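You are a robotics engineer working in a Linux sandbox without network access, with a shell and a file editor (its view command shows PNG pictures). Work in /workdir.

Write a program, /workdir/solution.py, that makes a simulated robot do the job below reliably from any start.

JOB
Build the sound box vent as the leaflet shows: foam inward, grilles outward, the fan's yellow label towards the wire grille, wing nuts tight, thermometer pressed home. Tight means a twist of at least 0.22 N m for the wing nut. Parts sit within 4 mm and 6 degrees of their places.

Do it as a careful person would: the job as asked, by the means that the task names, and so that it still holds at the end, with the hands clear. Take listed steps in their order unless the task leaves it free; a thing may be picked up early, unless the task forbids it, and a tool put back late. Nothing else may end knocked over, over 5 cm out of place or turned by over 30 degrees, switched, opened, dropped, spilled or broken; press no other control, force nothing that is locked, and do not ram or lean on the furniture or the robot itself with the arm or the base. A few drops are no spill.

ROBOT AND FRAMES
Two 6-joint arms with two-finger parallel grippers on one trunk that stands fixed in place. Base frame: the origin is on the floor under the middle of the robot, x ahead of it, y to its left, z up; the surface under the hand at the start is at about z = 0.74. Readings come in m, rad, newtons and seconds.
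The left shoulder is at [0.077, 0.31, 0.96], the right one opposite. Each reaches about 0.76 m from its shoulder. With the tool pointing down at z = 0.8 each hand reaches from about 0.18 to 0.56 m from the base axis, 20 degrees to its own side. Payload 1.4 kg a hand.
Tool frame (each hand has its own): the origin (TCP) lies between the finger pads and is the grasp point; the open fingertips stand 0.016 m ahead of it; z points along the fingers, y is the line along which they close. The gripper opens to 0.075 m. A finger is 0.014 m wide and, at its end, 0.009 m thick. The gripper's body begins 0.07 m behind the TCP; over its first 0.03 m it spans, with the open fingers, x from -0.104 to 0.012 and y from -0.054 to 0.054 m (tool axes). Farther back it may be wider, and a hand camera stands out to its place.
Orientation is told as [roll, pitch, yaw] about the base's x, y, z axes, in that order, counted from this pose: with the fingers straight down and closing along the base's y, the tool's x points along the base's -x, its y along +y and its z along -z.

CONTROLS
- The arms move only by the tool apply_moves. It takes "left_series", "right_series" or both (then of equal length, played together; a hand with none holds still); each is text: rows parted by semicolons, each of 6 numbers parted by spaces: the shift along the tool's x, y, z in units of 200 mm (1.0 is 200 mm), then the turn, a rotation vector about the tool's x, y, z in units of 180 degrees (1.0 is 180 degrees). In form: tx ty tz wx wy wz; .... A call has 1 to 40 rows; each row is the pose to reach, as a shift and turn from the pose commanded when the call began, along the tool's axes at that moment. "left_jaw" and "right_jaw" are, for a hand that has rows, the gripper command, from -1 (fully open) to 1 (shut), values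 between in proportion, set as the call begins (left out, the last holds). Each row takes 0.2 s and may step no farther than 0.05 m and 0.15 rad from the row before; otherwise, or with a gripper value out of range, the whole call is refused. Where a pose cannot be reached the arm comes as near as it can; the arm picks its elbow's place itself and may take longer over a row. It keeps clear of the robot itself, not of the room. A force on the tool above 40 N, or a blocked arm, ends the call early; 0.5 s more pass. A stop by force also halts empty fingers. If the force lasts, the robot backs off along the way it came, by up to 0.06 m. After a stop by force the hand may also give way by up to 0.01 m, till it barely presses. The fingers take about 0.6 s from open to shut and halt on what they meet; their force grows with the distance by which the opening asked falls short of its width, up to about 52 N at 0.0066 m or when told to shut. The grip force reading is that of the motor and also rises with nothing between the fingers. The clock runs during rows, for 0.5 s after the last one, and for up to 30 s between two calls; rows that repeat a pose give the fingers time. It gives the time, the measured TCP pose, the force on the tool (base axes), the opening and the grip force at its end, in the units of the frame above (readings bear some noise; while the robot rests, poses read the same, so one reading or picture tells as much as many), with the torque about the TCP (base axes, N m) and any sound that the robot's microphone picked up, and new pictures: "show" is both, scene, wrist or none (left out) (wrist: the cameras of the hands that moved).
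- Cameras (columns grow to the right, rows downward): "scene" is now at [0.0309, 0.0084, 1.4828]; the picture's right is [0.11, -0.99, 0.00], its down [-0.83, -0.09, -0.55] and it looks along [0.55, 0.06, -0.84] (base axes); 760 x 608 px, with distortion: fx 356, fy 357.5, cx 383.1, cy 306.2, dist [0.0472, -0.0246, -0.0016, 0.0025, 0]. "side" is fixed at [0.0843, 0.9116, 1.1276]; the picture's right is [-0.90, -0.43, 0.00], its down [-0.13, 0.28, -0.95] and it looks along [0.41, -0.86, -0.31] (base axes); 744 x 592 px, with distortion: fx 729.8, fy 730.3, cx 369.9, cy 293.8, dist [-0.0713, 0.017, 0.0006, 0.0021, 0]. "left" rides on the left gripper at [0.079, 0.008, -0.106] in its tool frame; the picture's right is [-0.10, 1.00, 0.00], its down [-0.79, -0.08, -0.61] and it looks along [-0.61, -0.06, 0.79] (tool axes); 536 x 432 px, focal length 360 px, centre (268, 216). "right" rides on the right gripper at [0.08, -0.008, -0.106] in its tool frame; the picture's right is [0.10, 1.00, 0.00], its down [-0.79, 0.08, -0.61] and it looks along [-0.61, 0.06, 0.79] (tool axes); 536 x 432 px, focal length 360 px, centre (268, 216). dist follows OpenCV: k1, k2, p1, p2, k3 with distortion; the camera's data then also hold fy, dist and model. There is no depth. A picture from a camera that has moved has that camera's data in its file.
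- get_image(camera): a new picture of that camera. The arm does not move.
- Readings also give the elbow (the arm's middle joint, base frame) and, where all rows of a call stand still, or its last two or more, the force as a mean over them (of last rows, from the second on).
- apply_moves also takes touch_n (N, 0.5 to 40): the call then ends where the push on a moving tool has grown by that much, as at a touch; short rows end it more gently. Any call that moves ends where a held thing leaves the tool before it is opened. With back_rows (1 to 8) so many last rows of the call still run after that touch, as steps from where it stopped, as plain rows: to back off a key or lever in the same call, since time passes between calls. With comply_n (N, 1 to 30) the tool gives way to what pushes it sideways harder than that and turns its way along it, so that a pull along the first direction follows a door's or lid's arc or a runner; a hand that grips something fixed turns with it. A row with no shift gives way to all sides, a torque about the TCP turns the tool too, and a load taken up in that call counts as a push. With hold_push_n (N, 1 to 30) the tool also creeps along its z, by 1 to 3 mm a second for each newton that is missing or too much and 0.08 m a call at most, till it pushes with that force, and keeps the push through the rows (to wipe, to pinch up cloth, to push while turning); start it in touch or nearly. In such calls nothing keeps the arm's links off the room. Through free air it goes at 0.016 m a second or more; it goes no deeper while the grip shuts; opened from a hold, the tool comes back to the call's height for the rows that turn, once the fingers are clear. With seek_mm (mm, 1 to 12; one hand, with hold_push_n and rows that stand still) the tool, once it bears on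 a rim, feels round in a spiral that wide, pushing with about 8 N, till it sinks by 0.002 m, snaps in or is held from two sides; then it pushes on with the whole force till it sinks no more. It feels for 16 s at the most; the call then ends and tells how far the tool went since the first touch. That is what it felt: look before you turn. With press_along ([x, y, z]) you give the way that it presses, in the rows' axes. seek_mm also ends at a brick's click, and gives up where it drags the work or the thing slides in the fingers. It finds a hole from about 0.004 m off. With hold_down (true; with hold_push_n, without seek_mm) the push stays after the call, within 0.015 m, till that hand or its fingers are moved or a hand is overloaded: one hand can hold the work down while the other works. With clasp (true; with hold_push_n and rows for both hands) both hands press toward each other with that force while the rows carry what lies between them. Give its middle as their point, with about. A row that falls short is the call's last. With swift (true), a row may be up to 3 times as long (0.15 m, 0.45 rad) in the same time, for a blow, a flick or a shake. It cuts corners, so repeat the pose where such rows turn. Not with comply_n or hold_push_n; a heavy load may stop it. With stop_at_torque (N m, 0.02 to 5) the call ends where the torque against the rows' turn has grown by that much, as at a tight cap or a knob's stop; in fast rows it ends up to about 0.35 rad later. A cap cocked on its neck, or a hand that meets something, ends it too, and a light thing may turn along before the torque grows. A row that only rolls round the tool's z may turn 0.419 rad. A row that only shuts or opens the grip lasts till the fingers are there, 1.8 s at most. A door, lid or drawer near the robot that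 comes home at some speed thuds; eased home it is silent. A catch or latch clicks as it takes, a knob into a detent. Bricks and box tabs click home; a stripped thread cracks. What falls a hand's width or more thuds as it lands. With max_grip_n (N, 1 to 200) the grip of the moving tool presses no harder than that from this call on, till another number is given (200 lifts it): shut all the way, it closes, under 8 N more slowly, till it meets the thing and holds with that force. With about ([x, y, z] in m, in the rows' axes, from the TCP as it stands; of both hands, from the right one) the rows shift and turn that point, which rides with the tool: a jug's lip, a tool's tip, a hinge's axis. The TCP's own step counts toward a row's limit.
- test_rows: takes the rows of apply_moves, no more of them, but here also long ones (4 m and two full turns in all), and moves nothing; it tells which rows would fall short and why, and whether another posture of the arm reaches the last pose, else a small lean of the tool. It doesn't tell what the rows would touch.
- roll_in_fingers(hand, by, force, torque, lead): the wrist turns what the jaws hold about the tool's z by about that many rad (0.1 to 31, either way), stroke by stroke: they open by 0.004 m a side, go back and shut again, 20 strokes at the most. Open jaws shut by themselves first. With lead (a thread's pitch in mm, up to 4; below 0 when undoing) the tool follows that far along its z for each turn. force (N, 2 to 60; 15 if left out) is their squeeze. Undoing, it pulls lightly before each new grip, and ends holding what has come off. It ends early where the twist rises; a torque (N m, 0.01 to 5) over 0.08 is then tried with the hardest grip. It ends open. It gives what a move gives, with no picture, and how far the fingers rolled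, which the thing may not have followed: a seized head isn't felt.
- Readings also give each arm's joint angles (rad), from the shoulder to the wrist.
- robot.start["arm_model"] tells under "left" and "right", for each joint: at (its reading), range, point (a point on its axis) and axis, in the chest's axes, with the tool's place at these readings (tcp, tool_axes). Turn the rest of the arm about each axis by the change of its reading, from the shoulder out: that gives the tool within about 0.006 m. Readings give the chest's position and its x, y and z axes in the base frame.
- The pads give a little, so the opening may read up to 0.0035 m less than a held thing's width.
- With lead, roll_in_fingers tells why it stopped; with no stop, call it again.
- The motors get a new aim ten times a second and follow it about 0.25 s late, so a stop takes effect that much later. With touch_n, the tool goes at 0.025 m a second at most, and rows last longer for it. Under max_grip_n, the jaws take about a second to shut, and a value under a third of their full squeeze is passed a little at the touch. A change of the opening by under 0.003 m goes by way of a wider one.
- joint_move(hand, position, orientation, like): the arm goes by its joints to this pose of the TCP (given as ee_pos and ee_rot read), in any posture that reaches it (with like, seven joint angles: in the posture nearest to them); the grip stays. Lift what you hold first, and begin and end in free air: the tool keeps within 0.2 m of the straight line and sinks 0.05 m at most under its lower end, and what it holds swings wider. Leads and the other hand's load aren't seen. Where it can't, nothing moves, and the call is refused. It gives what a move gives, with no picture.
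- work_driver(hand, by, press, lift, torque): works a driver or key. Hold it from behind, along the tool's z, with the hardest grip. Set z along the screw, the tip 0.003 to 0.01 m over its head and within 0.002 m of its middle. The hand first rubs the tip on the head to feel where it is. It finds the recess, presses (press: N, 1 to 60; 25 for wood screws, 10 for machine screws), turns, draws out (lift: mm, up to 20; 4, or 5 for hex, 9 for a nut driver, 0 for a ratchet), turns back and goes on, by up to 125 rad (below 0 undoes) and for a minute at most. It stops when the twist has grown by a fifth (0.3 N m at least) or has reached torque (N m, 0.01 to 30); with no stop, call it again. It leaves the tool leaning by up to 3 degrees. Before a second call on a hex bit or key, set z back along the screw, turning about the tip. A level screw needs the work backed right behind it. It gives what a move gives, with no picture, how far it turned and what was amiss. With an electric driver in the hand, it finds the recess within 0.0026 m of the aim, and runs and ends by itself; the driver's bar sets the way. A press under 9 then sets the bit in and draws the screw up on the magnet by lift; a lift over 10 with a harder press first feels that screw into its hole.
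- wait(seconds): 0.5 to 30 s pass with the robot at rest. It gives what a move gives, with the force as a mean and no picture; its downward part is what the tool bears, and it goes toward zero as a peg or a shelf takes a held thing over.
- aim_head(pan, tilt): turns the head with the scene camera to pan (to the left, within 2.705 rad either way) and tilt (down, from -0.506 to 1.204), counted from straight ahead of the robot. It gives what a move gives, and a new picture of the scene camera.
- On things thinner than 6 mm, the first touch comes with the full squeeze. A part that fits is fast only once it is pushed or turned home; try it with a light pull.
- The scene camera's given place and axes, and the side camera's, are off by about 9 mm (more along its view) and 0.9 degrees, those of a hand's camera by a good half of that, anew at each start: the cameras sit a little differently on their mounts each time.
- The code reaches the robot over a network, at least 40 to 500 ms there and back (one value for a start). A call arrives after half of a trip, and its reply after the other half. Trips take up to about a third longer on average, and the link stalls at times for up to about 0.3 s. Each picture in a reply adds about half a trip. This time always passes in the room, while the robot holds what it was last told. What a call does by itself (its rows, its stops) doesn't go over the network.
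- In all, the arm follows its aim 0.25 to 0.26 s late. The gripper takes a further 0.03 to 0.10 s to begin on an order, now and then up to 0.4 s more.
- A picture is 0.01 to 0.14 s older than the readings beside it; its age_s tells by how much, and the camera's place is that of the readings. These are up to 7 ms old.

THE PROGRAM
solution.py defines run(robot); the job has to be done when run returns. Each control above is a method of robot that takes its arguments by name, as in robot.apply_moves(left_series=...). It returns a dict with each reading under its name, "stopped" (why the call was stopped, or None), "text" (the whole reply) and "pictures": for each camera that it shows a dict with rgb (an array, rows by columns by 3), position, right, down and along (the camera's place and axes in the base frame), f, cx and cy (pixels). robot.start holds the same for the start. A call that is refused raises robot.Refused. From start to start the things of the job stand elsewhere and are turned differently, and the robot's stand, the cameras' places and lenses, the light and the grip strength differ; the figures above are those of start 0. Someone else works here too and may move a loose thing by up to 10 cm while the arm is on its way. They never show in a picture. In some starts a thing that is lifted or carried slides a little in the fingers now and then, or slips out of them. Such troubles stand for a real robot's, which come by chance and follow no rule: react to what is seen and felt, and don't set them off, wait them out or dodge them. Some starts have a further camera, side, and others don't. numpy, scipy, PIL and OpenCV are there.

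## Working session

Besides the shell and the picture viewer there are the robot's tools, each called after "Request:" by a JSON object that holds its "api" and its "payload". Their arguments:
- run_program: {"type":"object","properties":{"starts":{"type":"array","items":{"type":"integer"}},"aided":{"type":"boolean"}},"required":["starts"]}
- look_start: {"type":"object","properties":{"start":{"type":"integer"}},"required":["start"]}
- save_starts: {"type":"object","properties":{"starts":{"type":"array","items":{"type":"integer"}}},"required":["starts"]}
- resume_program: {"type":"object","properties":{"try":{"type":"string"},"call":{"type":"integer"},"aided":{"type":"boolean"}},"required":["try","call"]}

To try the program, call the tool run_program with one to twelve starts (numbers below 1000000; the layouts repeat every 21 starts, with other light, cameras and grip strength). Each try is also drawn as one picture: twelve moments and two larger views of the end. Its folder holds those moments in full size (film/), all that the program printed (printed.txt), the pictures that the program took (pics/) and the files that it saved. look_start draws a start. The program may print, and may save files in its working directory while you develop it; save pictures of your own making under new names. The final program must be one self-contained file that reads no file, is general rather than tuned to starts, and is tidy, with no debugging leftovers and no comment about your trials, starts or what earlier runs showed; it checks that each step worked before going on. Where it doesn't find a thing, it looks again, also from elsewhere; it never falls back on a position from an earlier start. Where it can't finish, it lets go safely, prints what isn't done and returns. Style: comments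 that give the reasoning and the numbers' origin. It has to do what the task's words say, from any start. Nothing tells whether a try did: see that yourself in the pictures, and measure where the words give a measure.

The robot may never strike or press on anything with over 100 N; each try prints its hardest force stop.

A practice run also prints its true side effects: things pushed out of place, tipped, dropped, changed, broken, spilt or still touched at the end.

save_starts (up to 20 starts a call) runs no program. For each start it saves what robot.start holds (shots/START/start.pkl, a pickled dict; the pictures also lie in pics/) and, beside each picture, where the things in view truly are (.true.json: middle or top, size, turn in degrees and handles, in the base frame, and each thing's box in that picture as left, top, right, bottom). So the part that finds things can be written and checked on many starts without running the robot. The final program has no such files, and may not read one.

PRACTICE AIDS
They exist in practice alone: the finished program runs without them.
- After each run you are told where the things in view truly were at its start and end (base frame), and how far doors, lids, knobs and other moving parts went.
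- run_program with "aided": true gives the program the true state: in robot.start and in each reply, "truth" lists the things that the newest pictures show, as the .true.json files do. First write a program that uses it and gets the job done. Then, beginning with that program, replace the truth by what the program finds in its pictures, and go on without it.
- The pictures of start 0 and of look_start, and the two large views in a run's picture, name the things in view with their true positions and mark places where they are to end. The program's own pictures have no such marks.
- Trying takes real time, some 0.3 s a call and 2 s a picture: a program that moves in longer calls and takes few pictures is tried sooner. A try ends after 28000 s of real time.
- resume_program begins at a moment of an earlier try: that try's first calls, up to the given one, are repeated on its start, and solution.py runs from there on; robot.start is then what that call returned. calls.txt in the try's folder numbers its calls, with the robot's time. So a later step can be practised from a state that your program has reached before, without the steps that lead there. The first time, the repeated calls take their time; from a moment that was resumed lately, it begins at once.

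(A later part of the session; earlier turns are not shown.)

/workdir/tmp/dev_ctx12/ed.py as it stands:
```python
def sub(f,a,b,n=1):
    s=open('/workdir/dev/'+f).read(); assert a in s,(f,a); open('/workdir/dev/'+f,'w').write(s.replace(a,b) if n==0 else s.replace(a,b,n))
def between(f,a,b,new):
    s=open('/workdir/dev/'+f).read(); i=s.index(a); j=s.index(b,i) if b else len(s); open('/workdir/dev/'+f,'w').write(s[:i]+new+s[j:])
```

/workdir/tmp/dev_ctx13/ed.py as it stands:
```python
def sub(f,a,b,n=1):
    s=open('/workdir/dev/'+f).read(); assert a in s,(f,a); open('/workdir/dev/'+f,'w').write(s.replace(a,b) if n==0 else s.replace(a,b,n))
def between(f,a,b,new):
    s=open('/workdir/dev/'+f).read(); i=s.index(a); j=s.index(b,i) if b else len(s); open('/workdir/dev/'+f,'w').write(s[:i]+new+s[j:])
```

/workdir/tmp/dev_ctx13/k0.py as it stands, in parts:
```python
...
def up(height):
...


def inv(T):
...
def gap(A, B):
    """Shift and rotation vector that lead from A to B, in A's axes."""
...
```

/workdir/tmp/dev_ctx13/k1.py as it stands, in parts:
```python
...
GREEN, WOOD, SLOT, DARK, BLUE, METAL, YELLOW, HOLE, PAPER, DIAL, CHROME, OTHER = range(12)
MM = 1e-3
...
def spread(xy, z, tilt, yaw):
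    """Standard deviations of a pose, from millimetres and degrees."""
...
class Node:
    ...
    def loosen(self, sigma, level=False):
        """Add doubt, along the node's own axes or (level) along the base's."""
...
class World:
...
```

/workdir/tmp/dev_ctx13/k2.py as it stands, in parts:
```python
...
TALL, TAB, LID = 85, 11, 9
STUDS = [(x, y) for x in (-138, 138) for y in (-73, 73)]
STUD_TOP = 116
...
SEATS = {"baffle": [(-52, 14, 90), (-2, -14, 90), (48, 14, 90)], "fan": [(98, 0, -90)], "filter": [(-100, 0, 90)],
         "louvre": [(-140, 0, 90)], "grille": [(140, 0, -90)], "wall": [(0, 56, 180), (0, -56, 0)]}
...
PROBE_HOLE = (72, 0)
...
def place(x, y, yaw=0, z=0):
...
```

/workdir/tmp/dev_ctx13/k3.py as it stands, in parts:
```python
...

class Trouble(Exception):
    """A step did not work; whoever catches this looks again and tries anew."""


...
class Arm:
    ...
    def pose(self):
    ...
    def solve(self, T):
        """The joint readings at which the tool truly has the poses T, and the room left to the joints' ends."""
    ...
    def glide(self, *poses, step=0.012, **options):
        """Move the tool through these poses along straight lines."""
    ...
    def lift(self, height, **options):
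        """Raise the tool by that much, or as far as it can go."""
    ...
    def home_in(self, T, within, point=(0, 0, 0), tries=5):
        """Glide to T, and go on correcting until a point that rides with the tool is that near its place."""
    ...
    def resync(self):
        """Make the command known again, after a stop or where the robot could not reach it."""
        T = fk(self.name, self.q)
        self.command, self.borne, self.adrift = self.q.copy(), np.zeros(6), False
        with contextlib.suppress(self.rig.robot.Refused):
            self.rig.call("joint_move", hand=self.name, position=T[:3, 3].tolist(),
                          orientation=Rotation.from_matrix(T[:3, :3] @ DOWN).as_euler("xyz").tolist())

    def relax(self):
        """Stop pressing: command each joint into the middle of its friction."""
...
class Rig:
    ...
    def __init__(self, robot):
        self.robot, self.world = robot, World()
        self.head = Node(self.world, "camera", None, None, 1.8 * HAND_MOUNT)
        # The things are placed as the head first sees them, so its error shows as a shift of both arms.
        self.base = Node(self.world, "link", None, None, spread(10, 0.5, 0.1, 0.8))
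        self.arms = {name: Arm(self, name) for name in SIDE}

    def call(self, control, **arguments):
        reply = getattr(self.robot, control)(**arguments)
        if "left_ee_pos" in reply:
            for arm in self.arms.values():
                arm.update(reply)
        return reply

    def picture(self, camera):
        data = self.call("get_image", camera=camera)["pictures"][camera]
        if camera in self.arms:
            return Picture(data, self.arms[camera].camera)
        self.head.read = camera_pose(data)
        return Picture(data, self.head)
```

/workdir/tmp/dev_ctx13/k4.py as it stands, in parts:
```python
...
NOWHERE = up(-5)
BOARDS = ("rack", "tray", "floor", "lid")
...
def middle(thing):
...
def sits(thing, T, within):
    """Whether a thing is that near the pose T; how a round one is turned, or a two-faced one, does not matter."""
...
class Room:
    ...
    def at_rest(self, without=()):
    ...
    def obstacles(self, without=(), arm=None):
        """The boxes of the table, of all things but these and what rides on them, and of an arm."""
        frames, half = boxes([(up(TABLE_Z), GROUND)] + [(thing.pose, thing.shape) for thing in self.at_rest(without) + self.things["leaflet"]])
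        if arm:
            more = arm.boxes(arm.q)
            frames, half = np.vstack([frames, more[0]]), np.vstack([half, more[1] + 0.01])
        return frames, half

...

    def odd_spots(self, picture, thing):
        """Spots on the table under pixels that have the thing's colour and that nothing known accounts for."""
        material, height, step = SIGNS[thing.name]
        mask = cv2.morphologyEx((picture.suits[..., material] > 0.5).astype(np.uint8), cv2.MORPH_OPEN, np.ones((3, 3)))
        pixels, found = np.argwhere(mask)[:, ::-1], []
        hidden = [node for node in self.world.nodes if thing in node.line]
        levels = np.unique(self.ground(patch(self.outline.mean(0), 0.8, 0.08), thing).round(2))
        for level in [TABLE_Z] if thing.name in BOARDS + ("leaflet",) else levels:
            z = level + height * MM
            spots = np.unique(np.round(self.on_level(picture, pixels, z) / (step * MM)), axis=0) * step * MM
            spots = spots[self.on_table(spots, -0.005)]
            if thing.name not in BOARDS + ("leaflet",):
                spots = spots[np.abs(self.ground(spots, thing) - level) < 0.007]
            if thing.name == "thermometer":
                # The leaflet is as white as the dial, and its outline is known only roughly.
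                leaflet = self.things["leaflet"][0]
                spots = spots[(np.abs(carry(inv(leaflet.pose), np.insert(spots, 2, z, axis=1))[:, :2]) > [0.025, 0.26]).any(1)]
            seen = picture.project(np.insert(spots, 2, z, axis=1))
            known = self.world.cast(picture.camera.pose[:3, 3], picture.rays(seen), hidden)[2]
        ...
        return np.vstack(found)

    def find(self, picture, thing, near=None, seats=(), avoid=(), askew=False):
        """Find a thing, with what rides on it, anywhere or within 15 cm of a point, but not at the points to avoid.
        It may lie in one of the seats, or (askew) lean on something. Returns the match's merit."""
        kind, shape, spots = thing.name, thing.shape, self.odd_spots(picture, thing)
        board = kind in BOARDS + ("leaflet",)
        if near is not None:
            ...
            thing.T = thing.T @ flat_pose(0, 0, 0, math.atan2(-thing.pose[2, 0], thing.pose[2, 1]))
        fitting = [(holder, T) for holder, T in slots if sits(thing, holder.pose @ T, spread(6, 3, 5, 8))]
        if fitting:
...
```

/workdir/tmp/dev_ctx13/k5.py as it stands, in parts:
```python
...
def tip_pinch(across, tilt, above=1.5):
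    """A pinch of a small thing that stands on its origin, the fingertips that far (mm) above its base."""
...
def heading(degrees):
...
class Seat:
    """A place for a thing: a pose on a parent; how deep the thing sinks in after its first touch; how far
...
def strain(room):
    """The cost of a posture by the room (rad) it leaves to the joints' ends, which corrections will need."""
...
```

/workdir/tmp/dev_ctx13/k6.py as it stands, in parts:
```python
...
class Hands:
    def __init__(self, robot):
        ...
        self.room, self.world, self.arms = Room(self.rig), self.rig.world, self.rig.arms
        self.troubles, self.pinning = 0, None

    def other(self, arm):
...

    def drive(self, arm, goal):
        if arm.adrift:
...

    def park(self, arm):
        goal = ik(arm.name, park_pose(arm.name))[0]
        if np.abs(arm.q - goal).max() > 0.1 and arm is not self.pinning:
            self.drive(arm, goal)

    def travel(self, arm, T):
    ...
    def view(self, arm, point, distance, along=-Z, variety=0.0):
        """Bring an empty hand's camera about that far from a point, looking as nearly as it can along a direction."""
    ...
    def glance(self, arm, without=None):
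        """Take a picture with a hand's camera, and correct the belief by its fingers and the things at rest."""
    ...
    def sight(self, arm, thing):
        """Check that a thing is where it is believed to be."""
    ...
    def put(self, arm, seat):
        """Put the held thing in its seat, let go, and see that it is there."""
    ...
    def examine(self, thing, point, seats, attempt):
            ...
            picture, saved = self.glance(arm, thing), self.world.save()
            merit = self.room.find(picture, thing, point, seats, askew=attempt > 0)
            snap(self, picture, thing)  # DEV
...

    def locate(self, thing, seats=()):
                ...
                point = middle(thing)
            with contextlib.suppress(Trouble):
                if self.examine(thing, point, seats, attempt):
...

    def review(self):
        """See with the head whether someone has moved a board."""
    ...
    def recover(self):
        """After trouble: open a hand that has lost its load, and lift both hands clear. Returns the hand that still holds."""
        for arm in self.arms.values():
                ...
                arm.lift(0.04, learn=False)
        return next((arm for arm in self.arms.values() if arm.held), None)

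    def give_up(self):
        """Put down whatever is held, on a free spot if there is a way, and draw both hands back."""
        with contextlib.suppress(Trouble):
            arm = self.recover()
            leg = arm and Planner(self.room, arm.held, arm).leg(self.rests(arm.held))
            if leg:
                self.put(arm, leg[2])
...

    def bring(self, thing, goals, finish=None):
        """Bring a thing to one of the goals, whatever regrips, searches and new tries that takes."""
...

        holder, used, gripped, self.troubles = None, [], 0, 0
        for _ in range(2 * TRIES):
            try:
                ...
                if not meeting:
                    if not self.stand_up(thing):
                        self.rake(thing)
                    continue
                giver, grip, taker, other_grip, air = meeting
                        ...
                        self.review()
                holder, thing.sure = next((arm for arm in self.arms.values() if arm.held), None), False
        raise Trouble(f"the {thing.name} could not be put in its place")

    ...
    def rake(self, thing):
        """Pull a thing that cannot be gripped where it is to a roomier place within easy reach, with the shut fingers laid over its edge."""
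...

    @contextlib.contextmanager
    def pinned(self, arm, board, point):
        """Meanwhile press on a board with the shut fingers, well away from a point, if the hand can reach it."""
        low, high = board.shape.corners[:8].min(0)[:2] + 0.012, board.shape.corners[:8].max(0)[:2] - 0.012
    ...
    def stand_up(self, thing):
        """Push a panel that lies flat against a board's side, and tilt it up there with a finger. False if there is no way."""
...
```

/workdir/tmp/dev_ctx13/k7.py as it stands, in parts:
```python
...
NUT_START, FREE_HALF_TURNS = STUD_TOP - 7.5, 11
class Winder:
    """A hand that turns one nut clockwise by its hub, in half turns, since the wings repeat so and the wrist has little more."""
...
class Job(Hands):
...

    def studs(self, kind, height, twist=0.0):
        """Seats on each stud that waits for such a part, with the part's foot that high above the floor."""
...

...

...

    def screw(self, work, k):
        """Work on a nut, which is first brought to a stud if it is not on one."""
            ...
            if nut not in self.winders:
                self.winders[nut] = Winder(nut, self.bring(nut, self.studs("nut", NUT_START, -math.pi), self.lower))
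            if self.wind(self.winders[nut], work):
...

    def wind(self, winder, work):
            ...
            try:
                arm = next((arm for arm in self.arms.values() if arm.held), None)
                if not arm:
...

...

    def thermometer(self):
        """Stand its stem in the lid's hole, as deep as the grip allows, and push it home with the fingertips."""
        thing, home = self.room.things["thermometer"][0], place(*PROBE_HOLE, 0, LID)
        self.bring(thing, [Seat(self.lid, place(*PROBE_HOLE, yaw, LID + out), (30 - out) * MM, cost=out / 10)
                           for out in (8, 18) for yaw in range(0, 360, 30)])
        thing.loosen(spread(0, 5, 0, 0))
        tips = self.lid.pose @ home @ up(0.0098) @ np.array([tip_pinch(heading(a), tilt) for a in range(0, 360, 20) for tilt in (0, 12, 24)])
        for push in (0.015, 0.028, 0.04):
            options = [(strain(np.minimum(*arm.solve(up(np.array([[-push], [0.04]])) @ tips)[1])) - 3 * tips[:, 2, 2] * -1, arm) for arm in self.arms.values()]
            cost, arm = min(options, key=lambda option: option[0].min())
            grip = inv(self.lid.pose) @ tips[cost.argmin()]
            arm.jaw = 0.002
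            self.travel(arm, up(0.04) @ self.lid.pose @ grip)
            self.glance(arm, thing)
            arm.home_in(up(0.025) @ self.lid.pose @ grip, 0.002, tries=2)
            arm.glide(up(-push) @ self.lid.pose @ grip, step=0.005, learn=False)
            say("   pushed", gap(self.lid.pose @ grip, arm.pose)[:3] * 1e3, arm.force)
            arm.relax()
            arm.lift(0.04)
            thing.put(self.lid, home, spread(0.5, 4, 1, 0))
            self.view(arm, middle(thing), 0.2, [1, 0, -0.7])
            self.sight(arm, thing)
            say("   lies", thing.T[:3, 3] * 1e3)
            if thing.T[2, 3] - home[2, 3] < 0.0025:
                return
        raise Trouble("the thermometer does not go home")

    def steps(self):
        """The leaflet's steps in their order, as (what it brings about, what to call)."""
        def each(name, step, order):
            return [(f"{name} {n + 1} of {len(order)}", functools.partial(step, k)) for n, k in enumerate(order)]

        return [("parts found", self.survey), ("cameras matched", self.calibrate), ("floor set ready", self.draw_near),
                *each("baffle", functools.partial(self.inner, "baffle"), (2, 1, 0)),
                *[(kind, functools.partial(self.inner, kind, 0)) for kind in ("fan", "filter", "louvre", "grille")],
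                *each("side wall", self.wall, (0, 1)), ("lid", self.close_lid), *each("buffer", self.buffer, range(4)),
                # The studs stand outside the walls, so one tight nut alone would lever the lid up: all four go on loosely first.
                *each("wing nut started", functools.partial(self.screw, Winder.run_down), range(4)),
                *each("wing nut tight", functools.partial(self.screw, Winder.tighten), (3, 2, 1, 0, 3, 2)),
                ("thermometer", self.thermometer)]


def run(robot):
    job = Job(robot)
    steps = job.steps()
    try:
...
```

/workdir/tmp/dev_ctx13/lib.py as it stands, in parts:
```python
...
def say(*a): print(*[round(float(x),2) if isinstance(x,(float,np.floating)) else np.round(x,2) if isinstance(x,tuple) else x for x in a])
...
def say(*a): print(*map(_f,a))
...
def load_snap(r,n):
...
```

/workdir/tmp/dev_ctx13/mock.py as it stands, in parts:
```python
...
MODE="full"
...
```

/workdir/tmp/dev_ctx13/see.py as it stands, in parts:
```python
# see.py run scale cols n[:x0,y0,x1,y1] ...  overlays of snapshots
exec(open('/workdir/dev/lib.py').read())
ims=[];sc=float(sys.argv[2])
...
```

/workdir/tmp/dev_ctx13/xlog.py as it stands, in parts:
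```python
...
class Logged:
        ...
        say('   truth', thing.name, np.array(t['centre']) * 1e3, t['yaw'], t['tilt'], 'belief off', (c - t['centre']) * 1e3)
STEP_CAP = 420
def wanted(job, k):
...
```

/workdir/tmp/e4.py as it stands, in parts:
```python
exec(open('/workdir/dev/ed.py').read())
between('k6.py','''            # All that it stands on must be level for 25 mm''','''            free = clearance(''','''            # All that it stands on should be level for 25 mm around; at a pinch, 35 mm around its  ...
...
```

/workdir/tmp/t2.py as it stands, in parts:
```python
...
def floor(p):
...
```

```bash
cd /workdir; cat > tmp/e1.py <<'EOF'
exec(open('/workdir/dev/ed.py').read())
# 1. refusals and the time limit
between('k3.py', '    def call(self, control, **arguments):', '        if "left_ee_pos" in reply:', '''    def call(self, control, **arguments):
        try:
            reply = getattr(self.robot, control)(**arguments)
        except self.robot.Refused as refusal:
            raise Trouble(f"a move was refused ({refusal})") from None
        self.time = reply.get("t", self.time)
''')
sub('k3.py', "        self.robot, self.world = robot, World()\n", "        self.robot, self.world, self.time, self.deadline = robot, World(), 0.0, PATIENCE\n")
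sub('k3.py', '''    def picture(self, camera):
''', '''    def picture(self, camera):
        # Every search and every new try needs a picture, and the hands are at rest for it: so this is where to give up.
        if self.time > self.deadline:
            self.deadline = np.inf
            raise TimeoutError("the job takes too long")
''')
sub('k3.py', "with contextlib.suppress(self.rig.robot.Refused):", "with contextlib.suppress(Trouble):")
sub('k3.py', '''

class Trouble(Exception):''', '''# The job takes some 2400 s; what is not done within this time (s) is most likely beyond these hands.
PATIENCE = 3300


class Trouble(Exception):''')
# 5. no standing up
between('k6.py', '\n    @contextlib.contextmanager\n    def pinned', None, '')
sub('k6.py', '''                    if not self.stand_up(thing):
                        self.rake(thing)
''', '''                    if thing.name in ("fan", "wall") and abs(thing.pose[2, 1]) > 0.9:
                        raise Trouble(f"the {thing.name} lies flat, and is too wide for the fingers so")
                    self.rake(thing)
''')
sub('k6.py', "        self.troubles, self.pinning = 0, None\n", "        self.troubles = 0\n")
sub('k6.py', " > 0.1 and arm is not self.pinning:", " > 0.1:")
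sub('k6.py', '''        holder, used, gripped, self.troubles = None, [], 0, 0
''', '''        holder, used, gripped, self.troubles = self.holder(), [], 0, 0
''')
sub('k6.py', '''holder, thing.sure = next((arm for arm in self.arms.values() if arm.held), None), False''', '''holder, thing.sure = self.holder(), False''')
sub('k6.py', '''        return next((arm for arm in self.arms.values() if arm.held), None)
''', '')
sub('k6.py', ' Returns the hand that still holds."""', '"""')
sub('k6.py', '''            arm = self.recover()
            leg''', '''            self.recover()
            arm = self.holder()
            leg''')
sub('k6.py', '''    def drive(self, arm, goal):''', '''    def holder(self):
        return next((arm for arm in self.arms.values() if arm.held), None)

    def drive(self, arm, goal):''')
sub('k7.py', "arm = next((arm for arm in self.arms.values() if arm.held), None)", "arm = self.holder()")
# 4. wood on wood
sub('k4.py', '''    def odd_spots(self, picture, thing):
        """Spots on the table under pixels that have the thing's colour and that nothing known accounts for."""
''', '''    def odd_spots(self, picture, thing, thorough):
        """Spots on the table under pixels that have the thing's colour and that nothing known accounts for.
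        A wooden panel does not stand out on a wooden board, so a thorough search takes no board for an account."""
''')
sub('k4.py', '''        hidden = [node for node in self.world.nodes if thing in node.line]
        levels''', '''        hidden = [node for node in self.world.nodes if thing in node.line or node.name in BOARDS and thorough and material == WOOD]
        levels''')
sub('k4.py', '''        kind, shape, spots = thing.name, thing.shape, self.odd_spots(picture, thing)
''', '''        kind, shape, spots = thing.name, thing.shape, self.odd_spots(picture, thing, askew and thing.name in SEATS)
''')
# 3. thermometer
sub('k4.py', '''        fitting = [(holder, T) for holder, T in slots if sits(thing, holder.pose @ T, spread(6, 3, 5, 8))]''',
'''        # The thermometer slides in its hole, so it may stand there at any depth.
        fitting = [(holder, T) for holder, T in slots if sits(thing, holder.pose @ T, spread(6, 3 + 20 * (kind == "thermometer"), 5, 8))]''')
between('k7.py', '    def thermometer(self):', '    def steps(self):', '''    def thermometer(self):
        """Stand its stem in the lid's hole, as deep as the grip allows, and push it home with the fingertips."""
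        thing = self.room.things["thermometer"][0]
        seats = [Seat(self.lid, place(*PROBE_HOLE, yaw, LID + out), (30 - out) * MM, cost=out / 10) for out in (8, 18) for yaw in range(0, 360, 30)]
        # The arm gives about 1.4 mm for each newton, so these aims below the dial press with some 10, 20 and 28 N.
        for push in (0.015, 0.028, 0.04):
            if not (thing.sure and thing.parent is self.lid):
                self.bring(thing, seats)
            try:
                if self.press_home(thing, push):
                    return
            except Trouble as trouble:
                say("  TROUBLE", trouble, self.rig.robot.n)
                thing.sure = False
                self.recover()
        raise Trouble("the thermometer does not go home")

    def press_home(self, thing, push):
        """Press on the dial with the shut fingers. True if it is heard to snap in, or is seen to lie on the lid."""
        home = place(*PROBE_HOLE, 0, LID)
        thing.loosen(spread(0, 5, 0, 0))
        tips = self.lid.pose @ home @ up(0.0098) @ np.array([tip_pinch(heading(a), tilt) for a in range(0, 360, 20) for tilt in (0, 12, 24)])
        options = [(strain(np.minimum(*arm.solve(up(np.array([[-push], [0.04]])) @ tips)[1])) + 3 * tips[:, 2, 2], arm) for arm in self.arms.values()]
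        cost, arm = min(options, key=lambda option: option[0].min())
        grip, arm.jaw = inv(self.lid.pose) @ tips[cost.argmin()], 0.002
        self.travel(arm, up(0.04) @ self.lid.pose @ grip)
        self.glance(arm, thing)
        arm.home_in(up(0.025) @ self.lid.pose @ grip, 0.002, tries=2)
        reply = arm.glide(up(-push) @ self.lid.pose @ grip, step=0.005, learn=False)
        say("   pushed", gap(self.lid.pose @ grip, arm.pose)[:3] * 1e3, arm.force)
        arm.relax()
        arm.lift(0.04)
        thing.put(self.lid, home, spread(0.5, 4, 1, 0))
        if "snap" in str(reply.get("heard")):
            return True
        self.view(arm, middle(thing), 0.2, [1, 0, -0.7])
        self.sight(arm, thing)
        say("   lies", thing.T[:3, 3] * 1e3)
        return thing.T[2, 3] - home[2, 3] < 0.0025

''')
# studs: a part does not stand in its own way
between('k7.py', '    def studs(self, kind', '    def screw(self', '''    def studs(self, thing, height, twist=0.0):
        """Seats on each stud that waits for such a part, with the part's foot that high above the floor."""
        def bears(kind, at):
            return any(other is not thing and other.parent is self.floor and np.allclose(other.T[:2, 3] / MM, at, atol=20) for other in self.room.things[kind])

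        return [Seat(self.floor, place(*at, yaw, height), (STUD_TOP - height) * MM, twist=twist)
                for at in STUDS if not bears(thing.name, at) and (thing.name == "buffer" or bears("buffer", at))
                for yaw in range(0, 360, 20 if twist else 360)]

    def buffer(self, k):
        buffer = self.room.things["buffer"][k]
        self.bring(buffer, self.studs(buffer, TALL + LID))

''')
sub('k7.py', 'self.studs("nut", NUT_START, -math.pi)', 'self.studs(nut, NUT_START, -math.pi)')
# 2. top level
between('k7.py', '\n\ndef run(robot):', None, '''
    def attempt(self, name, step):
        """Do a step; if it fails, put everything down, look round, and do it once more. True if it worked."""
        for again in (False, True):
            try:
                if again:
                    self.give_up()
                    self.review()
                step()
                return True
            except (Trouble, ArithmeticError, LookupError, ValueError) as trouble:
                say("FAILED", traceback.format_exc()[-700:])  # DEV
                print(f"{name}: {trouble}")
        return False


def run(robot):
    job = Job(robot)
    undone = dict(job.steps())
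    try:
        for name, step in job.steps():
            if job.attempt(name, step):
                del undone[name]
            elif "tight" not in name:
                # Each part goes on top of those before it; only a nut that is not tight is in nothing's way.
                break
    except TimeoutError as trouble:
        print(f"Stopped: {trouble}.")
    finally:
        print(f"Not done: {', '.join(undone)}." if undone else "The vent is built.")
        job.give_up()
''')
sub('k7.py', '''                *each("wing nut tight", functools.partial(self.screw, Winder.tighten), (3, 2, 1, 0, 3, 2)),
''', '''                *each("wing nut tight", functools.partial(self.screw, Winder.tighten), (3, 2, 1, 0)),
                # The lid may settle under the later nuts, which would slacken the first two.
                *each("wing nut still tight", functools.partial(self.screw, Winder.tighten), (3, 2)),
''')
EOF
python tmp/e1.py && grep -n "recover()" dev/k[0-9].py; grep -n "stand_up\|pinn\|stroke" dev/*.py | grep -v "^dev/k" | head; python - <<'EOF'
import pickle
L=pickle.load(open('/workdir/runs/034_start248/log.pkl','rb'))
for n,name,k,o in L:
    if n in (1048,1049,1046): print(n,name,{a:b for a,b in o.items() if a in('heard','t','stopped')}, list(o)[:40])
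print([ (n,o['heard']) for n,name,k,o in L if o.get('heard')])
EOF
cat dev/lib.py; sed -n 1,200p dev/mock.py | tail -60
```

```text
dev/k6.py:434:            self.recover()
dev/k6.py:505:                    self.recover()
dev/k7.py:125:            self.recover()
dev/k7.py:189:            self.recover()
dev/k7.py:239:                self.recover()
dev/k7.py:288:                self.recover()
dev/mock.py:69:Hands.rake=rake; _su=Hands.stand_up
dev/mock.py:74:Hands.stand_up=su; Job.read_wings=lambda s,a,w: w.note(SEATED) or True; _ho=Hands.hand_over
1046 get_image {'stopped': None} ['stopped', 'text', 'taken']
1048 apply_moves {'stopped': None, 't': 2448.1, 'heard': 'snap'} ['stopped', 'text', 't', 'left_ee_pos', 'left_ee_rot', 'left_wrist_force', 'left_wrist_torque', 'left_grip_width', 'left_grasp_force', 'left_joint angles', 'left_elbow', 'right_ee_pos', 'right_ee_rot', 'right_wrist_force', 'right_wrist_torque', 'right_grip_width', 'right_grasp_force', 'right_joint angles', 'right_elbow', "right joints allow a turn about the tool's z of", 'chest position', 'chest axes', 'head pan, tilt', 'heard']
1049 apply_moves {'stopped': None, 't': 2449.1} ['stopped', 'text', 't', 'left_ee_pos', 'left_ee_rot', 'left_wrist_force', 'left_wrist_torque', 'left_grip_width', 'left_grasp_force', 'left_joint angles', 'left_elbow', 'right_ee_pos', 'right_ee_rot', 'right_wrist_force', 'right_wrist_torque', 'right_grip_width', 'right_grasp_force', 'right_joint angles', 'right_elbow', "right joints allow a turn about the tool's z of", 'chest position', 'chest axes', 'head pan, tilt']
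[(1048, 'snap')]
# loads the pieces into one namespace, plus drawing helpers
import os,pickle,json,glob,sys
for _k in sorted(glob.glob('/workdir/dev/k[0-9].py')): exec(compile(open(_k).read(),_k,'exec'))
np.set_printoptions(suppress=True,linewidth=170,precision=3)
def cam_pose(p): 
    R=np.stack([p['right'],p['down'],p['along']],1); u,_,v=np.linalg.svd(R); return pose(p['position'],u@v)
def read_pose(o,h): return pose(o[h+'_ee_pos'],Rotation.from_euler('xyz',o[h+'_ee_rot']).as_matrix()@DOWN)
def draw(world,pic,things,sc=2,rot=None,col=(0,255,255),im=None):
    if im is None: im=cv2.resize(np.clip(pic.rgb,0,255).astype(np.uint8)[...,::-1],None,fx=sc,fy=sc,interpolation=cv2.INTER_CUBIC)
    s=world.outline(pic,things,3)
    for p in s['pixel']:
        x,y=((p+.5)*sc-.5).round().astype(int); im[y,x]=col
        if sc>=2: im[y,min(x+1,im.shape[1]-1)]=col
    return im
def sheet(ims,cols,out):
    H=max(i.shape[0] for i in ims);W=max(i.shape[1] for i in ims); rows=(len(ims)+cols-1)//cols
    o=np.zeros((rows*H,min(cols,len(ims))*W,3),np.uint8)
    for k,i in enumerate(ims): o[k//cols*H:k//cols*H+i.shape[0],k%cols*W:k%cols*W+i.shape[1]]=i
    cv2.imwrite(out,o)
def flip(im): return im[::-1,::-1].copy()
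def bundle(views,builders,par,free,rounds=3,prior=3.,first_tries=100,verbose=True):
    """views: list of (world,pic,things); builders: {node name: f(par)->list of solids}"""
    free=list(free); par=dict(par); p0=np.array([par[k] for k in free],float)
    covs=[v[0].cov.copy() for v in views]; T0=[[n.T.copy() for n in v[0].nodes] for v in views]
    for it in range(rounds):
        shapes={k:Shape(*f(par)) for k,f in builders.items()}
        dC={}
        for k,f in builders.items():
            base=np.vstack([c for _,c in f(par)]); dC[k]=np.stack([(np.vstack([c for _,c in f({**par,p:par[p]+.01})])-base)*100*MM for p in free],-1)
        H=np.eye(len(free))/prior**2; g=-(np.array([par[k] for k in free])-p0)/prior**2; qs=[];rs=[]
        for (w,pic,things),cov,Ts in zip(views,covs,T0):
            for n in w.nodes:
                if n.name in shapes: n.shape=shapes[n.name]
            w.cov=cov.copy() if it==0 else cov*1.0
            q=fit(w,pic,things,tries=first_tries if it==0 else 1,spacing=5); qs.append(q)
            if q<=0: continue
            s=dict(w.last); s['pixel']=pic.project(s['X'])
            push=np.stack([((pic.project(s["X"]+1e-5*e)-s["pixel"])*s["across"]).sum(1) for e in np.eye(3)],1)*1e5
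            Jp=np.zeros((len(push),len(free)))
            for num in np.unique(s['owner']):
                n=w.nodes[num]
                if n.name not in shapes: continue
                m=s['owner']==num; X=carry(inv(n.pose),s['X'][m]); e=n.shape.edges; d=e[:,1]-e[:,0]
                t=np.clip(((X[:,None]-e[:,0])*d).sum(2)/(d*d).sum(1),0,1); k=np.linalg.norm(X[:,None]-e[:,0]-t[...,None]*d,axis=2).argmin(1); t=t[np.arange(len(X)),k]
                i=[np.linalg.norm(e[k,j][:,None]-n.shape.corners,axis=2).argmin(1) for j in(0,1)]
                dX=(1-t)[:,None,None]*dC[n.name][i[0]]+t[:,None,None]*dC[n.name][i[1]]
                Jp[m]=np.einsum('ij,ijk->ik',push[m]@n.pose[:3,:3],dX)
            val,vec=np.linalg.eigh(cov); Lc=vec[:,val>1e-14]*np.sqrt(val[val>1e-14])
            A=w.slopes(pic,s)@Lc; wt=np.exp(-.5*(s['off']/1.5)**2)*(s['found']>.05)*s['length']/20/.25
            r=s['off']; Haa=(A.T*wt)@A+np.eye(A.shape[1]); Hap=(A.T*wt)@Jp; K=np.linalg.solve(Haa,Hap)
            H+=(Jp.T*wt)@Jp-Hap.T@K; g+=(Jp.T*wt)@r-K.T@((A.T*wt)@r); rs.append(np.sqrt(wt@r**2/wt.sum()))
        d=np.linalg.solve(H,g)
        for k,v in zip(free,d): par[k]+=v
        if verbose: print('round',it,'q %.3f'%np.mean(qs),'rms %.3f'%np.mean(rs),'step %.2f'%np.abs(d).max())
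    sd=np.sqrt(np.diag(np.linalg.inv(H)))
    if verbose: print(', '.join('%s %.2f(%.2f)'%(k,par[k],e) for k,e in zip(free,sd)))
    return par
class Fake:
    def __init__(s,log): s.start=log[0][2]
def say(*a): print(*[round(float(x),2) if isinstance(x,(float,np.floating)) else np.round(x,2) if isinstance(x,tuple) else x for x in a])
_say=say
exec(open('/workdir/dev/xlog.py').read()); 
def say(*a): print(*map(_f,a))
def snap(*a): pass
def rundir(r): return glob.glob('/workdir/runs/%s*'%r)[0]
def load_snap(r,n):
    d=rundir(r); cam,data,b=pickle.load(open(f'{d}/snap_{n:03d}.pkl','rb')); job=loads(b); job.world.__dict__.setdefault('casts',{})
    if 'rgb' in data: data['rgb']=cv2.imdecode(data['rgb'],1)
    else: data['rgb']=cv2.imread(sorted(glob.glob(f'{d}/pics/*.png'))[6+sorted(glob.glob(f'{d}/snap*')).index(f'{d}/snap_{n:03d}.pkl')])[...,::-1].copy()
    return job,Picture(data,job.arms[cam].camera if cam in job.arms else job.rig.head),job.arms.get(cam)
def load_state(r,n):
    job=loads(pickle.load(open(f'{rundir(r)}/state_{n:03d}.pkl','rb'))[1]); job.world.__dict__.setdefault('casts',{}); return job
def refresh(job):
    for n in job.world.nodes:
        if n.shape is not None and n.name not in SHAPES and n.shape.material.max()>=10 and not hasattr(n.shape,'ok'):
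            n.shape.ok=1
            if n.name in('link','hand','camera','finger') and n.shape.material.max()==10: n.shape.material=np.where(n.shape.material==10,OTHER,n.shape.material)
    return job
    for board,C in((rack,RACKED),(tray,ON_TRAY)):
        for n,pl in C.items():
            for at in pl: room.add(n,board,place(*at))
    job.floor=room.add('floor',None,P(D['vent floor'][0],.758)); job.lid=room.add('lid',None,P(D['vent lid'][0],.74))
    room.add('leaflet',None,flat_pose(job.lid.pose[0,3]+.115,job.lid.pose[1,3]+.07,.74,0)@pose(R=turn(1,LEAFLET_LEAN)))
    for n,k in(('fan','cooling fan'),('baffle','foam baffle')):
        for t in D[k]:
            T=P(t,0)@pose(R=turn(0,t['tilt']*DEG))@pose(R=turn(2,math.pi*(n=='fan'))); T[:3,3]=t['centre']-T[:3,:3]@SHAPES[n].centre; room.add(n,None,T)
    rnd=np.random.default_rng(l+SEED); at=TH.get(l) or (*(tray.pose@pose([[.17,.06,0],[0,-.17,0],[.21,0,0]][l%3]))[:2,3],0,None)
    for k in range(400):
        T=flat_pose(0,0,0,rnd.uniform(0,7) if at[3] is None else (at[3]+rnd.normal()*25)*DEG)@attitudes('thermometer')[at[2] or SEED%2]; T[:2,3]+=at[:2]-carry(T,SHAPES['thermometer'].centre)[:2]+rnd.normal(size=2)*(.002+k*.0002)
        if clearance(boxes([(up(.004)@T[None],SHAPES['thermometer'])]),room.obstacles())[0]>-.001: break
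    room.add('thermometer',None,T)
    return job
_meet=Planner.meeting
def meeting(s,goals):
    r=_meet(s,goals)
    if not r and V>1:
        for seat in [None]+goals[:2]:
            print('   why',s.thing.name,(seat.pose if seat else s.thing.pose)[:3,3],[[(int(np.isfinite(s.costs(a,seat,e)).sum())) for e in(0,1)] for a in s.arms])
        pass
    return r
class Stop(Exception): pass
Planner.meeting=meeting
_rake=Hands.rake
def rake(s,t): L.append('RAKE'); _rake(s,t)
Hands.rake=rake; _su=Hands.stand_up
def su(s,t):
    r=_su(s,t)
    if r: L.append('STAND'); t.put(None,flat_pose(.43,s.floor.pose[1,3]-.175,.752,0),np.zeros(6))
    return r
Hands.stand_up=su; Job.read_wings=lambda s,a,w: w.note(SEATED) or True; _ho=Hands.hand_over
def ho(s,*a): L.append('OVER'); _ho(s,*a)
Hands.hand_over=ho
_bring=Hands.bring
def tele(s,thing,goals,finish=None): thing.put(goals[0].parent,goals[0].T,SEATED); thing.sure=True
def upto(l,n):
    job=build(l); Hands.bring=tele
    for k,(_,step) in list(enumerate(job.steps()))[2:n]:
        if k==12: tele(job,job.lid,[Seat(job.floor,place(0,0,0,TALL))])
        elif k>16: job.room.things['nut'][(k-17)%4].put(job.floor,place(*STUDS[(k-17)%4],0,102),SEATED)
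        elif k==2:
            try: step()
            except Trouble as e: print('drag',e)
        else: step()
    Hands.bring=_bring; return job
if __name__=='__main__' and len(sys.argv)>2:
  for l in map(int,sys.argv[2:]):
    R.n=R.rows=0; job=upto(l,ONLY[0] if ONLY else 0); L.clear(); t=time.time(); bad=[]
    for k,(_,step) in list(enumerate(job.steps()))[ONLY[0] if ONLY else 1:ONLY[1] if ONLY else None]:
        saved=job.world.save()
        try: step()
        except (Trouble,Stop,IndexError) as e:
            bad.append((k,str(e)))
            for a in job.arms.values(): a.held=None; setq(a,ik(a.name,park_pose(a.name))[0])
            if 2<k<17:
                job.world.restore(saved); Hands.bring=tele
                tele(job,job.lid,[Seat(job.floor,place(0,0,0,TALL))]) if k==12 else step()
                Hands.bring=_bring
    print(l,' '.join(L),bad,'calls',R.n,'rows',R.rows,'cpu %.0f'%(time.time()-t),flush=True)
```

```bash
cd /workdir; export OMP_NUM_THREADS=1 OPENBLAS_NUM_THREADS=1; cat > tmp/e2.py <<'EOF'
exec(open('/workdir/dev/ed.py').read())
sub('k3.py', "            self.deadline = np.inf\n", "")
sub('k7.py', '''        job.give_up()
''', '''        job.rig.deadline = np.inf
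        job.give_up()
''')
sub('k4.py', 'self.at_rest(without) + self.things["leaflet"]', 'self.at_rest(without) + self.things.get("leaflet", [])')
between('mock.py', 'Hands.rake=rake; _su', 'Job.read_wings=', 'Hands.rake=rake\n')
between('xlog.py', 'STEP_CAP = 420', None, '''STEP_CAP = 750
_run, _attempt = run, Job.attempt
def attempt(job, name, step):
    R = job.rig.robot; k = [n for n, _ in job.steps()].index(name)
    if MODE != 'full' and k and k not in MODE: return True
    say('== step', k, name, 'call', R.n, 'cpu', time.process_time(), 't', R.t)
    job.rig.deadline = min(PATIENCE, R.t + STEP_CAP)
    return _attempt(job, name, step)
Job.attempt = attempt
def run(robot):
    R = Logged(robot)
    try:
        _run(R)
        say('== end call', R.n, 't', R.t)
    except Exception:
        say(traceback.format_exc()); raise
    finally:
        pickle.dump(R.log, open('log.pkl', 'wb'))
''')
EOF
python tmp/e2.py; ./mk.sh; (OFF=-4 ./mockall.sh 1 0 19 ); grep -n "find wall" runs/034_start246/out.txt | tail -30 | cut -c1-170
```

```text
0 bafL bafL bafL fanR filL louL louL griL walL walL walL lidL lidL lidL bufR bufR bufR bufR bufL nutR nutR nutR nutL nutR nutL nutL nutL nutR nutR nutL nutL theR [] calls 577 rows 6416 cpu 54
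19 floL bafL bafL bafL bafL fanR fanL fanL filL louL griL griL walL walL walL RAKE lidL lidL bufR bufR bufR bufR bufL nutR nutR nutR nutL nutR nutL nutL nutL nutR nutR nutL nutL RAKE RAKE [(27, 'the thermometer cannot be reached')] calls 600 rows 6555 cpu 90
272:   find wall False -0.09616 (0.46 7992.80 24053.84) (0.90 0.61 -0.25 -0.43 0.82 -0.73) 2235 [392.9 253.7 748.2] [-1.0 -0.2 0.0] 101.16
273:   find wall False 0.55 (0.80 170.19 2392.82) (-0.20 -0.13 0.28 0.15 1.55 0.33 1.40 -1.40) 20961 [406.6 -6.7 766.3] [1.0 -0.0 0.0] -90.82
276:   find wall False 0.55 (0.75 -621.51 16498.97) (2.05 1.17 1.26 0.71 -0.16 -1.35) 4542 [414.7 -3.1 761.5] [1.0 -0.0 0.1] -90.70
279:   find wall False 0.72 (0.74 325.47 20181.55) (1.97 0.56 0.11 0.81 2.22 -1.58) 6054 [416.9 -4.5 757.9] [-1.0 0.0 -0.0] 89.25
282:   find wall False 0.45 (0.65 72.81 33406.37) (1.95 0.42 0.60 -1.38 0.14 -1.45) 4878 [415.1 -6.0 771.6] [1.0 -0.0 0.0] -91.11
285:   find wall False 0.06116 (0.48 10408.50 20812.13) (1.06 0.64 0.54 0.74 0.96 -1.69) 8570 [386.6 268.2 766.2] [-1.0 -0.2 -0.1] 101.04
286:   find wall False 0.25 (0.19 1683.06 2784.68) (0.55 -0.11 -0.13 0.14 0 -0.59 0 -0.83) 20601 [742.9 12.9 788.4] [-0.0 0.0 1.0] -82.10
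287:   find wall False 0.25 (0.19 1666.26 2792.40) (0.75 -0.02 0.12 0.15 -0.59 0.03 -0.02 -0.60) 20890 [742.4 12.7 788.7] [-0.0 0.0 1.0] -82.08
290:   find wall False -1.20 (0.26 -6212.18 18298.87) (-1.11 -0.59 -0.27 0.10 -1.34 -1.43) 5547 [512.5 -9.1 792.6] [-0.1 -0.0 1.0] -89.22
293:   find wall False -0.51 (0.33 4676.36 15416.74) (0.07 0.43 0.42 -0.47 0.49 -1.61) 5544 [385.3 258.7 762.7] [1.0 0.2 -0.2] -75.94
296:   find wall False -0.55 (0.21 -9406.57 20029.08) (-0.30 -0.31 -0.26 -0.25 -0.85 -1.71) 5376 [655.3 203.4 803.0] [-0.1 0.1 1.0] -162.64
299:   find wall False -0.87 (0.0834 -9367.46 32758.19) (-0.57 -1.05 -1.56 -0.68 -0.87 -1.60) 3532 [462.6 404.8 809.0] [0.0 0.1 1.0] 3.77
302:   find wall False -1.13 (0.15 2253.43 14030.65) (-0.54 -0.54 0.09 0.17 -1.00 -0.56) 3194 [381.3 189.8 789.9] [0.3 0.1 1.0] -74.80
305:   find wall False -0.47 (0.0999 -996.94 14400.11) (-0.39 -0.51 -0.17 -0.41 -1.42 -1.15) 10416 [750.6 88.2 784.7] [0.4 -0.0 0.9] -84.09
308:   find wall False -0.61 (0.19 -8867.26 21162.89) (-1.22 -1.31 -0.61 -1.33 -1.03 -2.29) 4536 [329.3 498.0 773.3] [0.9 0.2 0.4] -78.23
311:   find wall False 0.23 (0.27 3452.62 18234.26) (-0.45 0.09 0.04 -0.68 0.23 -0.48) 840 [664.7 497.5 843.0] [0.3 0.5 -0.8] 164.60
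314:   find wall False -1.21 (0.17 -1594.80 4914.97) (0.09 -0.72 0.29 -0.71 -1.17 -0.11) 4203 [438.5 -18.0 782.4] [0.0 -0.1 1.0] 77.73
317:   find wall False -2.17 (0.14 -9675.23 12833.07) (-1.68 -1.36 -1.24 -2.54 -1.17 -2.47) 2186 [272.7 13.5 779.3] [-0.7 -0.4 -0.6] 124.57
320:   find wall False 0.20 (0.28 1380.76 10360.84) (0.20 -0.05 -0.20 0.01 -0.65 -1.13) 6216 [746.7 7.1 787.2] [0.5 0.0 0.9] -90.98
323:   find wall False 0.24 (0.36 -4375.09 27221.16) (-0.93 0.24 -0.71 -0.47 -0.31 -2.14) 3024 [452.5 -318.4 810.5] [0.9 0.1 0.5] -86.25
326:   find wall False -0.57 (0.43 -4125.63 20763.58) (0.09 0.18 0.43 -0.26 -0.48 -2.04) 3192 [393.4 -287.8 815.6] [0.7 0.0 0.7] -90.11
329:   find wall False -1.11 (0.23 -31520.20 31151.18) (-0.81 -2.50 -1.48 -2.51 -1.81 -1.84) 1008 [528.2 -257.0 809.8] [0.1 -0.2 1.0] 131.89
332:   find wall False -0.43 (0.54 -813.28 4130.56) (0.07 -0.56 -0.84 -0.81 -0.98 -2.05) 1512 [385.1 -398.5 764.3] [0.0 1.0 0.2] -0.53
335:   find wall False -1.10 (0.08035 -4423.38 6454.88) (-0.80 -1.07 -1.74 -1.61 -1.82 -0.85) 1176 [291.2 -515.7 800.1] [0.1 0.1 1.0] -81.41
338:   find wall False 0.66 (0.36 4670.72 18221.70) (0.66 0.39 0.05 0.01 0.31 0.06) 840 [646.1 -523.7 806.3] [-0.1 0.6 0.8] -171.52
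341:   find wall False -1.83 (0.01979 -10618.68 8178.54) (-1.33 -1.85 -2.53 -1.95 -1.48 -1.41) 841 [655.7 -533.1 805.6] [-0.8 0.2 0.6] 67.79
349:   find wall False 0.41 (0.56 12540.25 20699.79) (0.61 0.12 1.27 1.41 1.41 -1.27) 3530 [377.3 229.2 747.8] [1.0 0.1 0.0] -81.77
352:   find wall False 0.04122 (0.51 8222.51 38847.86) (0.88 1.04 0.10 0.37 0.34 -1.65) 3097 [386.3 252.6 748.1] [-1.0 -0.2 0.0] 100.61
353:   find wall False -0.02203 (0.14 1071.36 2550.31) (-0.12 0.28 -0.09 0.17 0.08 -0.46 -0.15 -0.99) 20241 [753.8 12.8 788.2] [0.0 -0.0 1.0] -89.02
356:   find wall False 1.08 (0.58 5705.85 26372.32) (0.58 -0.48 0.29 -0.18 0.40 -1.57) 6218 [401.2 254.1 742.8] [-1.0 -0.2 0.0] 102.30
```

```bash
cd /workdir; export OMP_NUM_THREADS=1 OPENBLAS_NUM_THREADS=1; ls runs/034_start246/snap* | tail -40 | tr '\n' ' '; cat > tmp/t1.py <<'EOF'
exec(open('/workdir/dev/lib.py').read())
import time
for n in (283,296,340):
    for askew in (False,True):
        job,pic,arm=load_snap('034_start246',n); 
        w=[t for t in job.room.things['wall'] if t not in job.seated]
        t=w[0]; t.put(None,NOWHERE,np.zeros(6))
        t0=time.time(); print(n,askew,end=' ')
        job.room.find(pic,t,np.array([.40,.33,.77]),(),askew=askew); print('   time',time.time()-t0)
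EOF
python tmp/t1.py
```

```text
runs/034_start246/snap_204.pkl runs/034_start246/snap_207.pkl runs/034_start246/snap_210.pkl runs/034_start246/snap_213.pkl runs/034_start246/snap_221.pkl runs/034_start246/snap_229.pkl runs/034_start246/snap_242.pkl runs/034_start246/snap_245.pkl runs/034_start246/snap_247.pkl runs/034_start246/snap_249.pkl runs/034_start246/snap_252.pkl runs/034_start246/snap_261.pkl runs/034_start246/snap_268.pkl runs/034_start246/snap_270.pkl runs/034_start246/snap_283.pkl runs/034_start246/snap_289.pkl runs/034_start246/snap_291.pkl runs/034_start246/snap_293.pkl runs/034_start246/snap_296.pkl runs/034_start246/snap_301.pkl runs/034_start246/snap_303.pkl runs/034_start246/snap_305.pkl runs/034_start246/snap_307.pkl runs/034_start246/snap_309.pkl runs/034_start246/snap_311.pkl runs/034_start246/snap_313.pkl runs/034_start246/snap_315.pkl runs/034_start246/snap_318.pkl runs/034_start246/snap_320.pkl runs/034_start246/snap_322.pkl runs/034_start246/snap_324.pkl runs/034_start246/snap_326.pkl runs/034_start246/snap_328.pkl runs/034_start246/snap_330.pkl runs/034_start246/snap_332.pkl runs/034_start246/snap_334.pkl runs/034_start246/snap_336.pkl runs/034_start246/snap_340.pkl runs/034_start246/snap_342.pkl runs/034_start246/snap_346.pkl 283 False    find wall False 0.17 (0.62 5740.35 24072.41) (1.01 1.17 0.85 0.03 0.86 -0.65) 2380 [394.2 249.6 748.1] [-1.0 -0.2 0.0] 100.64
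   time 2.8509602546691895
283 True    find wall False 2.39 (0.95 19323.88 24064.57) (2.18 0.86 0.08 -0.61 2.39 -1.51) 32428 [361.0 338.9 767.6] [1.0 0.2 -0.0] -79.00
   time 3.759718179702759
296 False    find wall False 2.43 (0.90 11599.33 17267.38) (0.99 0.68 1.14 2.31 2.43 -1.58) 3532 [362.1 338.3 766.3] [1.0 0.2 -0.0] -79.11
   time 2.4839084148406982
296 True    find wall False 2.35 (0.91 11177.55 16054.57) (1.29 1.06 1.27 2.33 2.35 -2.03) 30580 [371.9 340.5 768.1] [-1.0 -0.2 -0.0] 101.35
   time 4.170201063156128
340 False    find wall False 1.62 (0.68 8869.68 34104.15) (0 0.58 1.62 1.33 1.40 -1.74) 3316 [373.0 341.2 766.9] [-1.0 -0.2 0.0] 100.83
   time 3.4903318881988525
340 True    find wall False 1.17 (0.64 -13765.47 69353.67) (0.60 -0.20 0.29 -0.14 1.17 -2.05) 34108 [503.8 373.4 804.9] [-0.0 0.8 -0.6] 0.02975
   time 4.449137449264526
```

```bash
cd /workdir; export OMP_NUM_THREADS=1 OPENBLAS_NUM_THREADS=1; cat > tmp/e3.py <<'EOF'
exec(open('/workdir/dev/ed.py').read())
sub('k4.py', 'avoid=(), askew=False):', 'avoid=(), effort=0):')
sub('k4.py', '''It may lie in one of the seats, or (askew) lean on something. Returns the match's merit."""''', '''It may lie in one of the seats. With more effort, less likely poses are tried too. Returns the match's merit."""''')
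sub('k4.py', '''self.odd_spots(picture, thing, askew and thing.name in SEATS)
        board = kind in BOARDS + ("leaflet",)''', '''self.odd_spots(picture, thing, effort > 1 and thing.name in SEATS)
        board, askew = kind in BOARDS + ("leaflet",), effort > 0''')
sub('k6.py', 'seats, askew=attempt > 0)', 'seats, effort=attempt)')
EOF
python tmp/e3.py; sed -n 1,50p dev/mock.py; ONLY="(27,28)" OFF=-4 python dev/mock.py 2 19 2>&1 | cut -c1-220 | tail -40
```

```text
# kinematic dry run of the whole job on true layouts: python mock.py verbose layouts...
exec(open('/workdir/dev/lib.py').read()); exec(open('/workdir/dev/truth.py').read())
V=int(sys.argv[1]); _s=say; L=[]
def say(*a):
    if V>1 or 'TROUBLE' in a[0] or V and ('plan' in a[0] or 'meeting' in a[0] or 'elbow' in a[0]): _s(*a)
import types
def tell(*a): pass
MODE="full"
class R:
    n=0
    def __init__(s,l): s.start=pickle.load(open(f'/workdir/shots/{l}/start.pkl','rb'))
def setq(arm,q,w=None):
    arm.q=np.array(q); arm.command=arm.q.copy()
    if w is not None: arm.width=w
    for node,T in zip(arm.links+[arm.hand],arm_links(arm.name,arm.q)): node.read=T
    for node,side in zip(arm.fingers,(1,-1)): node.read=pose([0,side*arm.width/2,0])
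def follow(arm,path,learn=True,jaw=None,**o):
    R.n+=1; R.rows+=len(path)+4
    if jaw is not None: arm.jaw=jaw
    setq(arm,path[-1],jaw if jaw else None if jaw is None else arm.want); return {'stopped':0,'t':0,arm.name+'_wrist_torque':[0,0,1]}
Arm.follow=follow; Arm.relax=lambda a:0
def set_jaw(a,w,**o): a.jaw=w; setq(a,a.q,w or a.want); R.n+=1; R.rows+=6
Arm.set_jaw=set_jaw
_close=Hands.close
def close(s,arm,thing,grip,force=200): arm.want=grip.width; _close(s,arm,thing,grip,force); L.append(thing.name[:3]+arm.name[0].upper())
Hands.close=close
Hands.review=Job.inspect=lambda s:0; Hands.glance=lambda s,*a: types.SimpleNamespace(share=1); Hands.confirm=lambda s,*a: True; Hands.overview=lambda s: None
_find=Room.find; Room.find=lambda s,*a: 3; fit=lambda *a,**k: 1; hunt=lambda *a,**k: 1; World.note=(); Node.share=1
def locate(s,thing,seats=()):
    thing.sure=True
    arm=s.arms["left" if middle(thing)[1] > 0 else "right"]; s.view(arm,middle(thing),min(0.19 + thing.shape.radius, 0.32))
Hands.locate=locate
TRIES=2; SEED=int(os.environ.get('SEED',0)); ONLY=eval(os.environ.get('ONLY','None'))
TH={0:(.385,-.407,3,None),1:(.432,-.422,0,None),14:(.475,-.62,0,None),2:(.507,-.584,0,None),3:(.555,-.283,1,None),4:(.556,-.447,0,None),5:(.65,-.27,0,None),6:(.685,-.185,0,90),7:(.5,-.58,0,None),8:(.75,-.29,0,90),9:(.55,-.295,0,-90),
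 10:(.685,-.19,0,None),11:(.635,-.128,0,0),12:(.64,-.56,0,-90),13:(.342,-.305,1,None),16:(.65,-.23,0,-90),18:(.378,-.55,0,None),19:(.74,-.103,0,180),20:(.383,-.39,0,None)}
def build(l):
    job=Job(R(l)); job.seated={}; job.winders={}; room=job.room; D=layout(l)
    pic=Picture(job.rig.robot.start['pictures']['scene'],job.rig.head); job.rig.head.read=camera_pose(job.rig.robot.start['pictures']['scene']); room.find_table(pic)
    for a in job.arms.values(): setq(a,ik(a.name,park_pose(a.name))[0]); a.camera.T=np.eye(4); o=float(os.environ.get('OFF',0)); a.links[3].T=pose(R=turn(1,o*DEG)); a.root.T=pose([o*.0042,0,0])
    def P(t,z): return flat_pose(*t['centre'][:2],z,t['yaw']*DEG)
    rack=room.add('rack',None,P(D['blue dust filter'][0],.758)); b=np.array([t['centre'] for t in D['rubber buffer']]); c=b.mean(0); d=b[b[:,1].argmax()]-b[b[:,1].argmin()]
    tray=room.add('tray',None,flat_pose(*c[:2],.778,math.atan2(d[1],d[0])-math.pi/2)@pose([.075,0,0]))
    for board,C in((rack,RACKED),(tray,ON_TRAY)):
        for n,pl in C.items():
            for at in pl: room.add(n,board,place(*at))
    job.floor=room.add('floor',None,P(D['vent floor'][0],.758)); job.lid=room.add('lid',None,P(D['vent lid'][0],.74))
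    room.add('leaflet',None,flat_pose(job.lid.pose[0,3]+.115,job.lid.pose[1,3]+.07,.74,0)@pose(R=turn(1,LEAFLET_LEAN)))
    for n,k in(('fan','cooling fan'),('baffle','foam baffle')):
        for t in D[k]:
            T=P(t,0)@pose(R=turn(0,t['tilt']*DEG))@pose(R=turn(2,math.pi*(n=='fan'))); T[:3,3]=t['centre']-T[:3,:3]@SHAPES[n].centre; room.add(n,None,T)
  plan drag [461.0 94.0] 0.008 60 ([405.0 44.0 84.0])
  plan floor ((left [0.0 74.0 9.0] [0.0 0.0 -1.0] table405,44,84)) 20.60 2 0
   width 0.0221 0.0221 grip off [0.0 -0.0 -0.0] [0.0 0.0 -0.0]
   why thermometer [ 0.74 -0.09  0.76] [[0, 0], [81, 0]]
   why thermometer [0.41 0.12 0.86] [[229, 49], [154, 11]]
   why thermometer [0.41 0.12 0.86] [[229, 24], [154, 2]]
  TROUBLE the thermometer cannot be reached 12
   why thermometer [ 0.74 -0.09  0.76] [[0, 0], [81, 0]]
   why thermometer [0.41 0.12 0.86] [[229, 49], [154, 11]]
   why thermometer [0.41 0.12 0.86] [[229, 24], [154, 2]]
  TROUBLE the thermometer cannot be reached 14
19 RAKE RAKE [(27, 'the thermometer cannot be reached')] calls 14 rows 183 cpu 34
```

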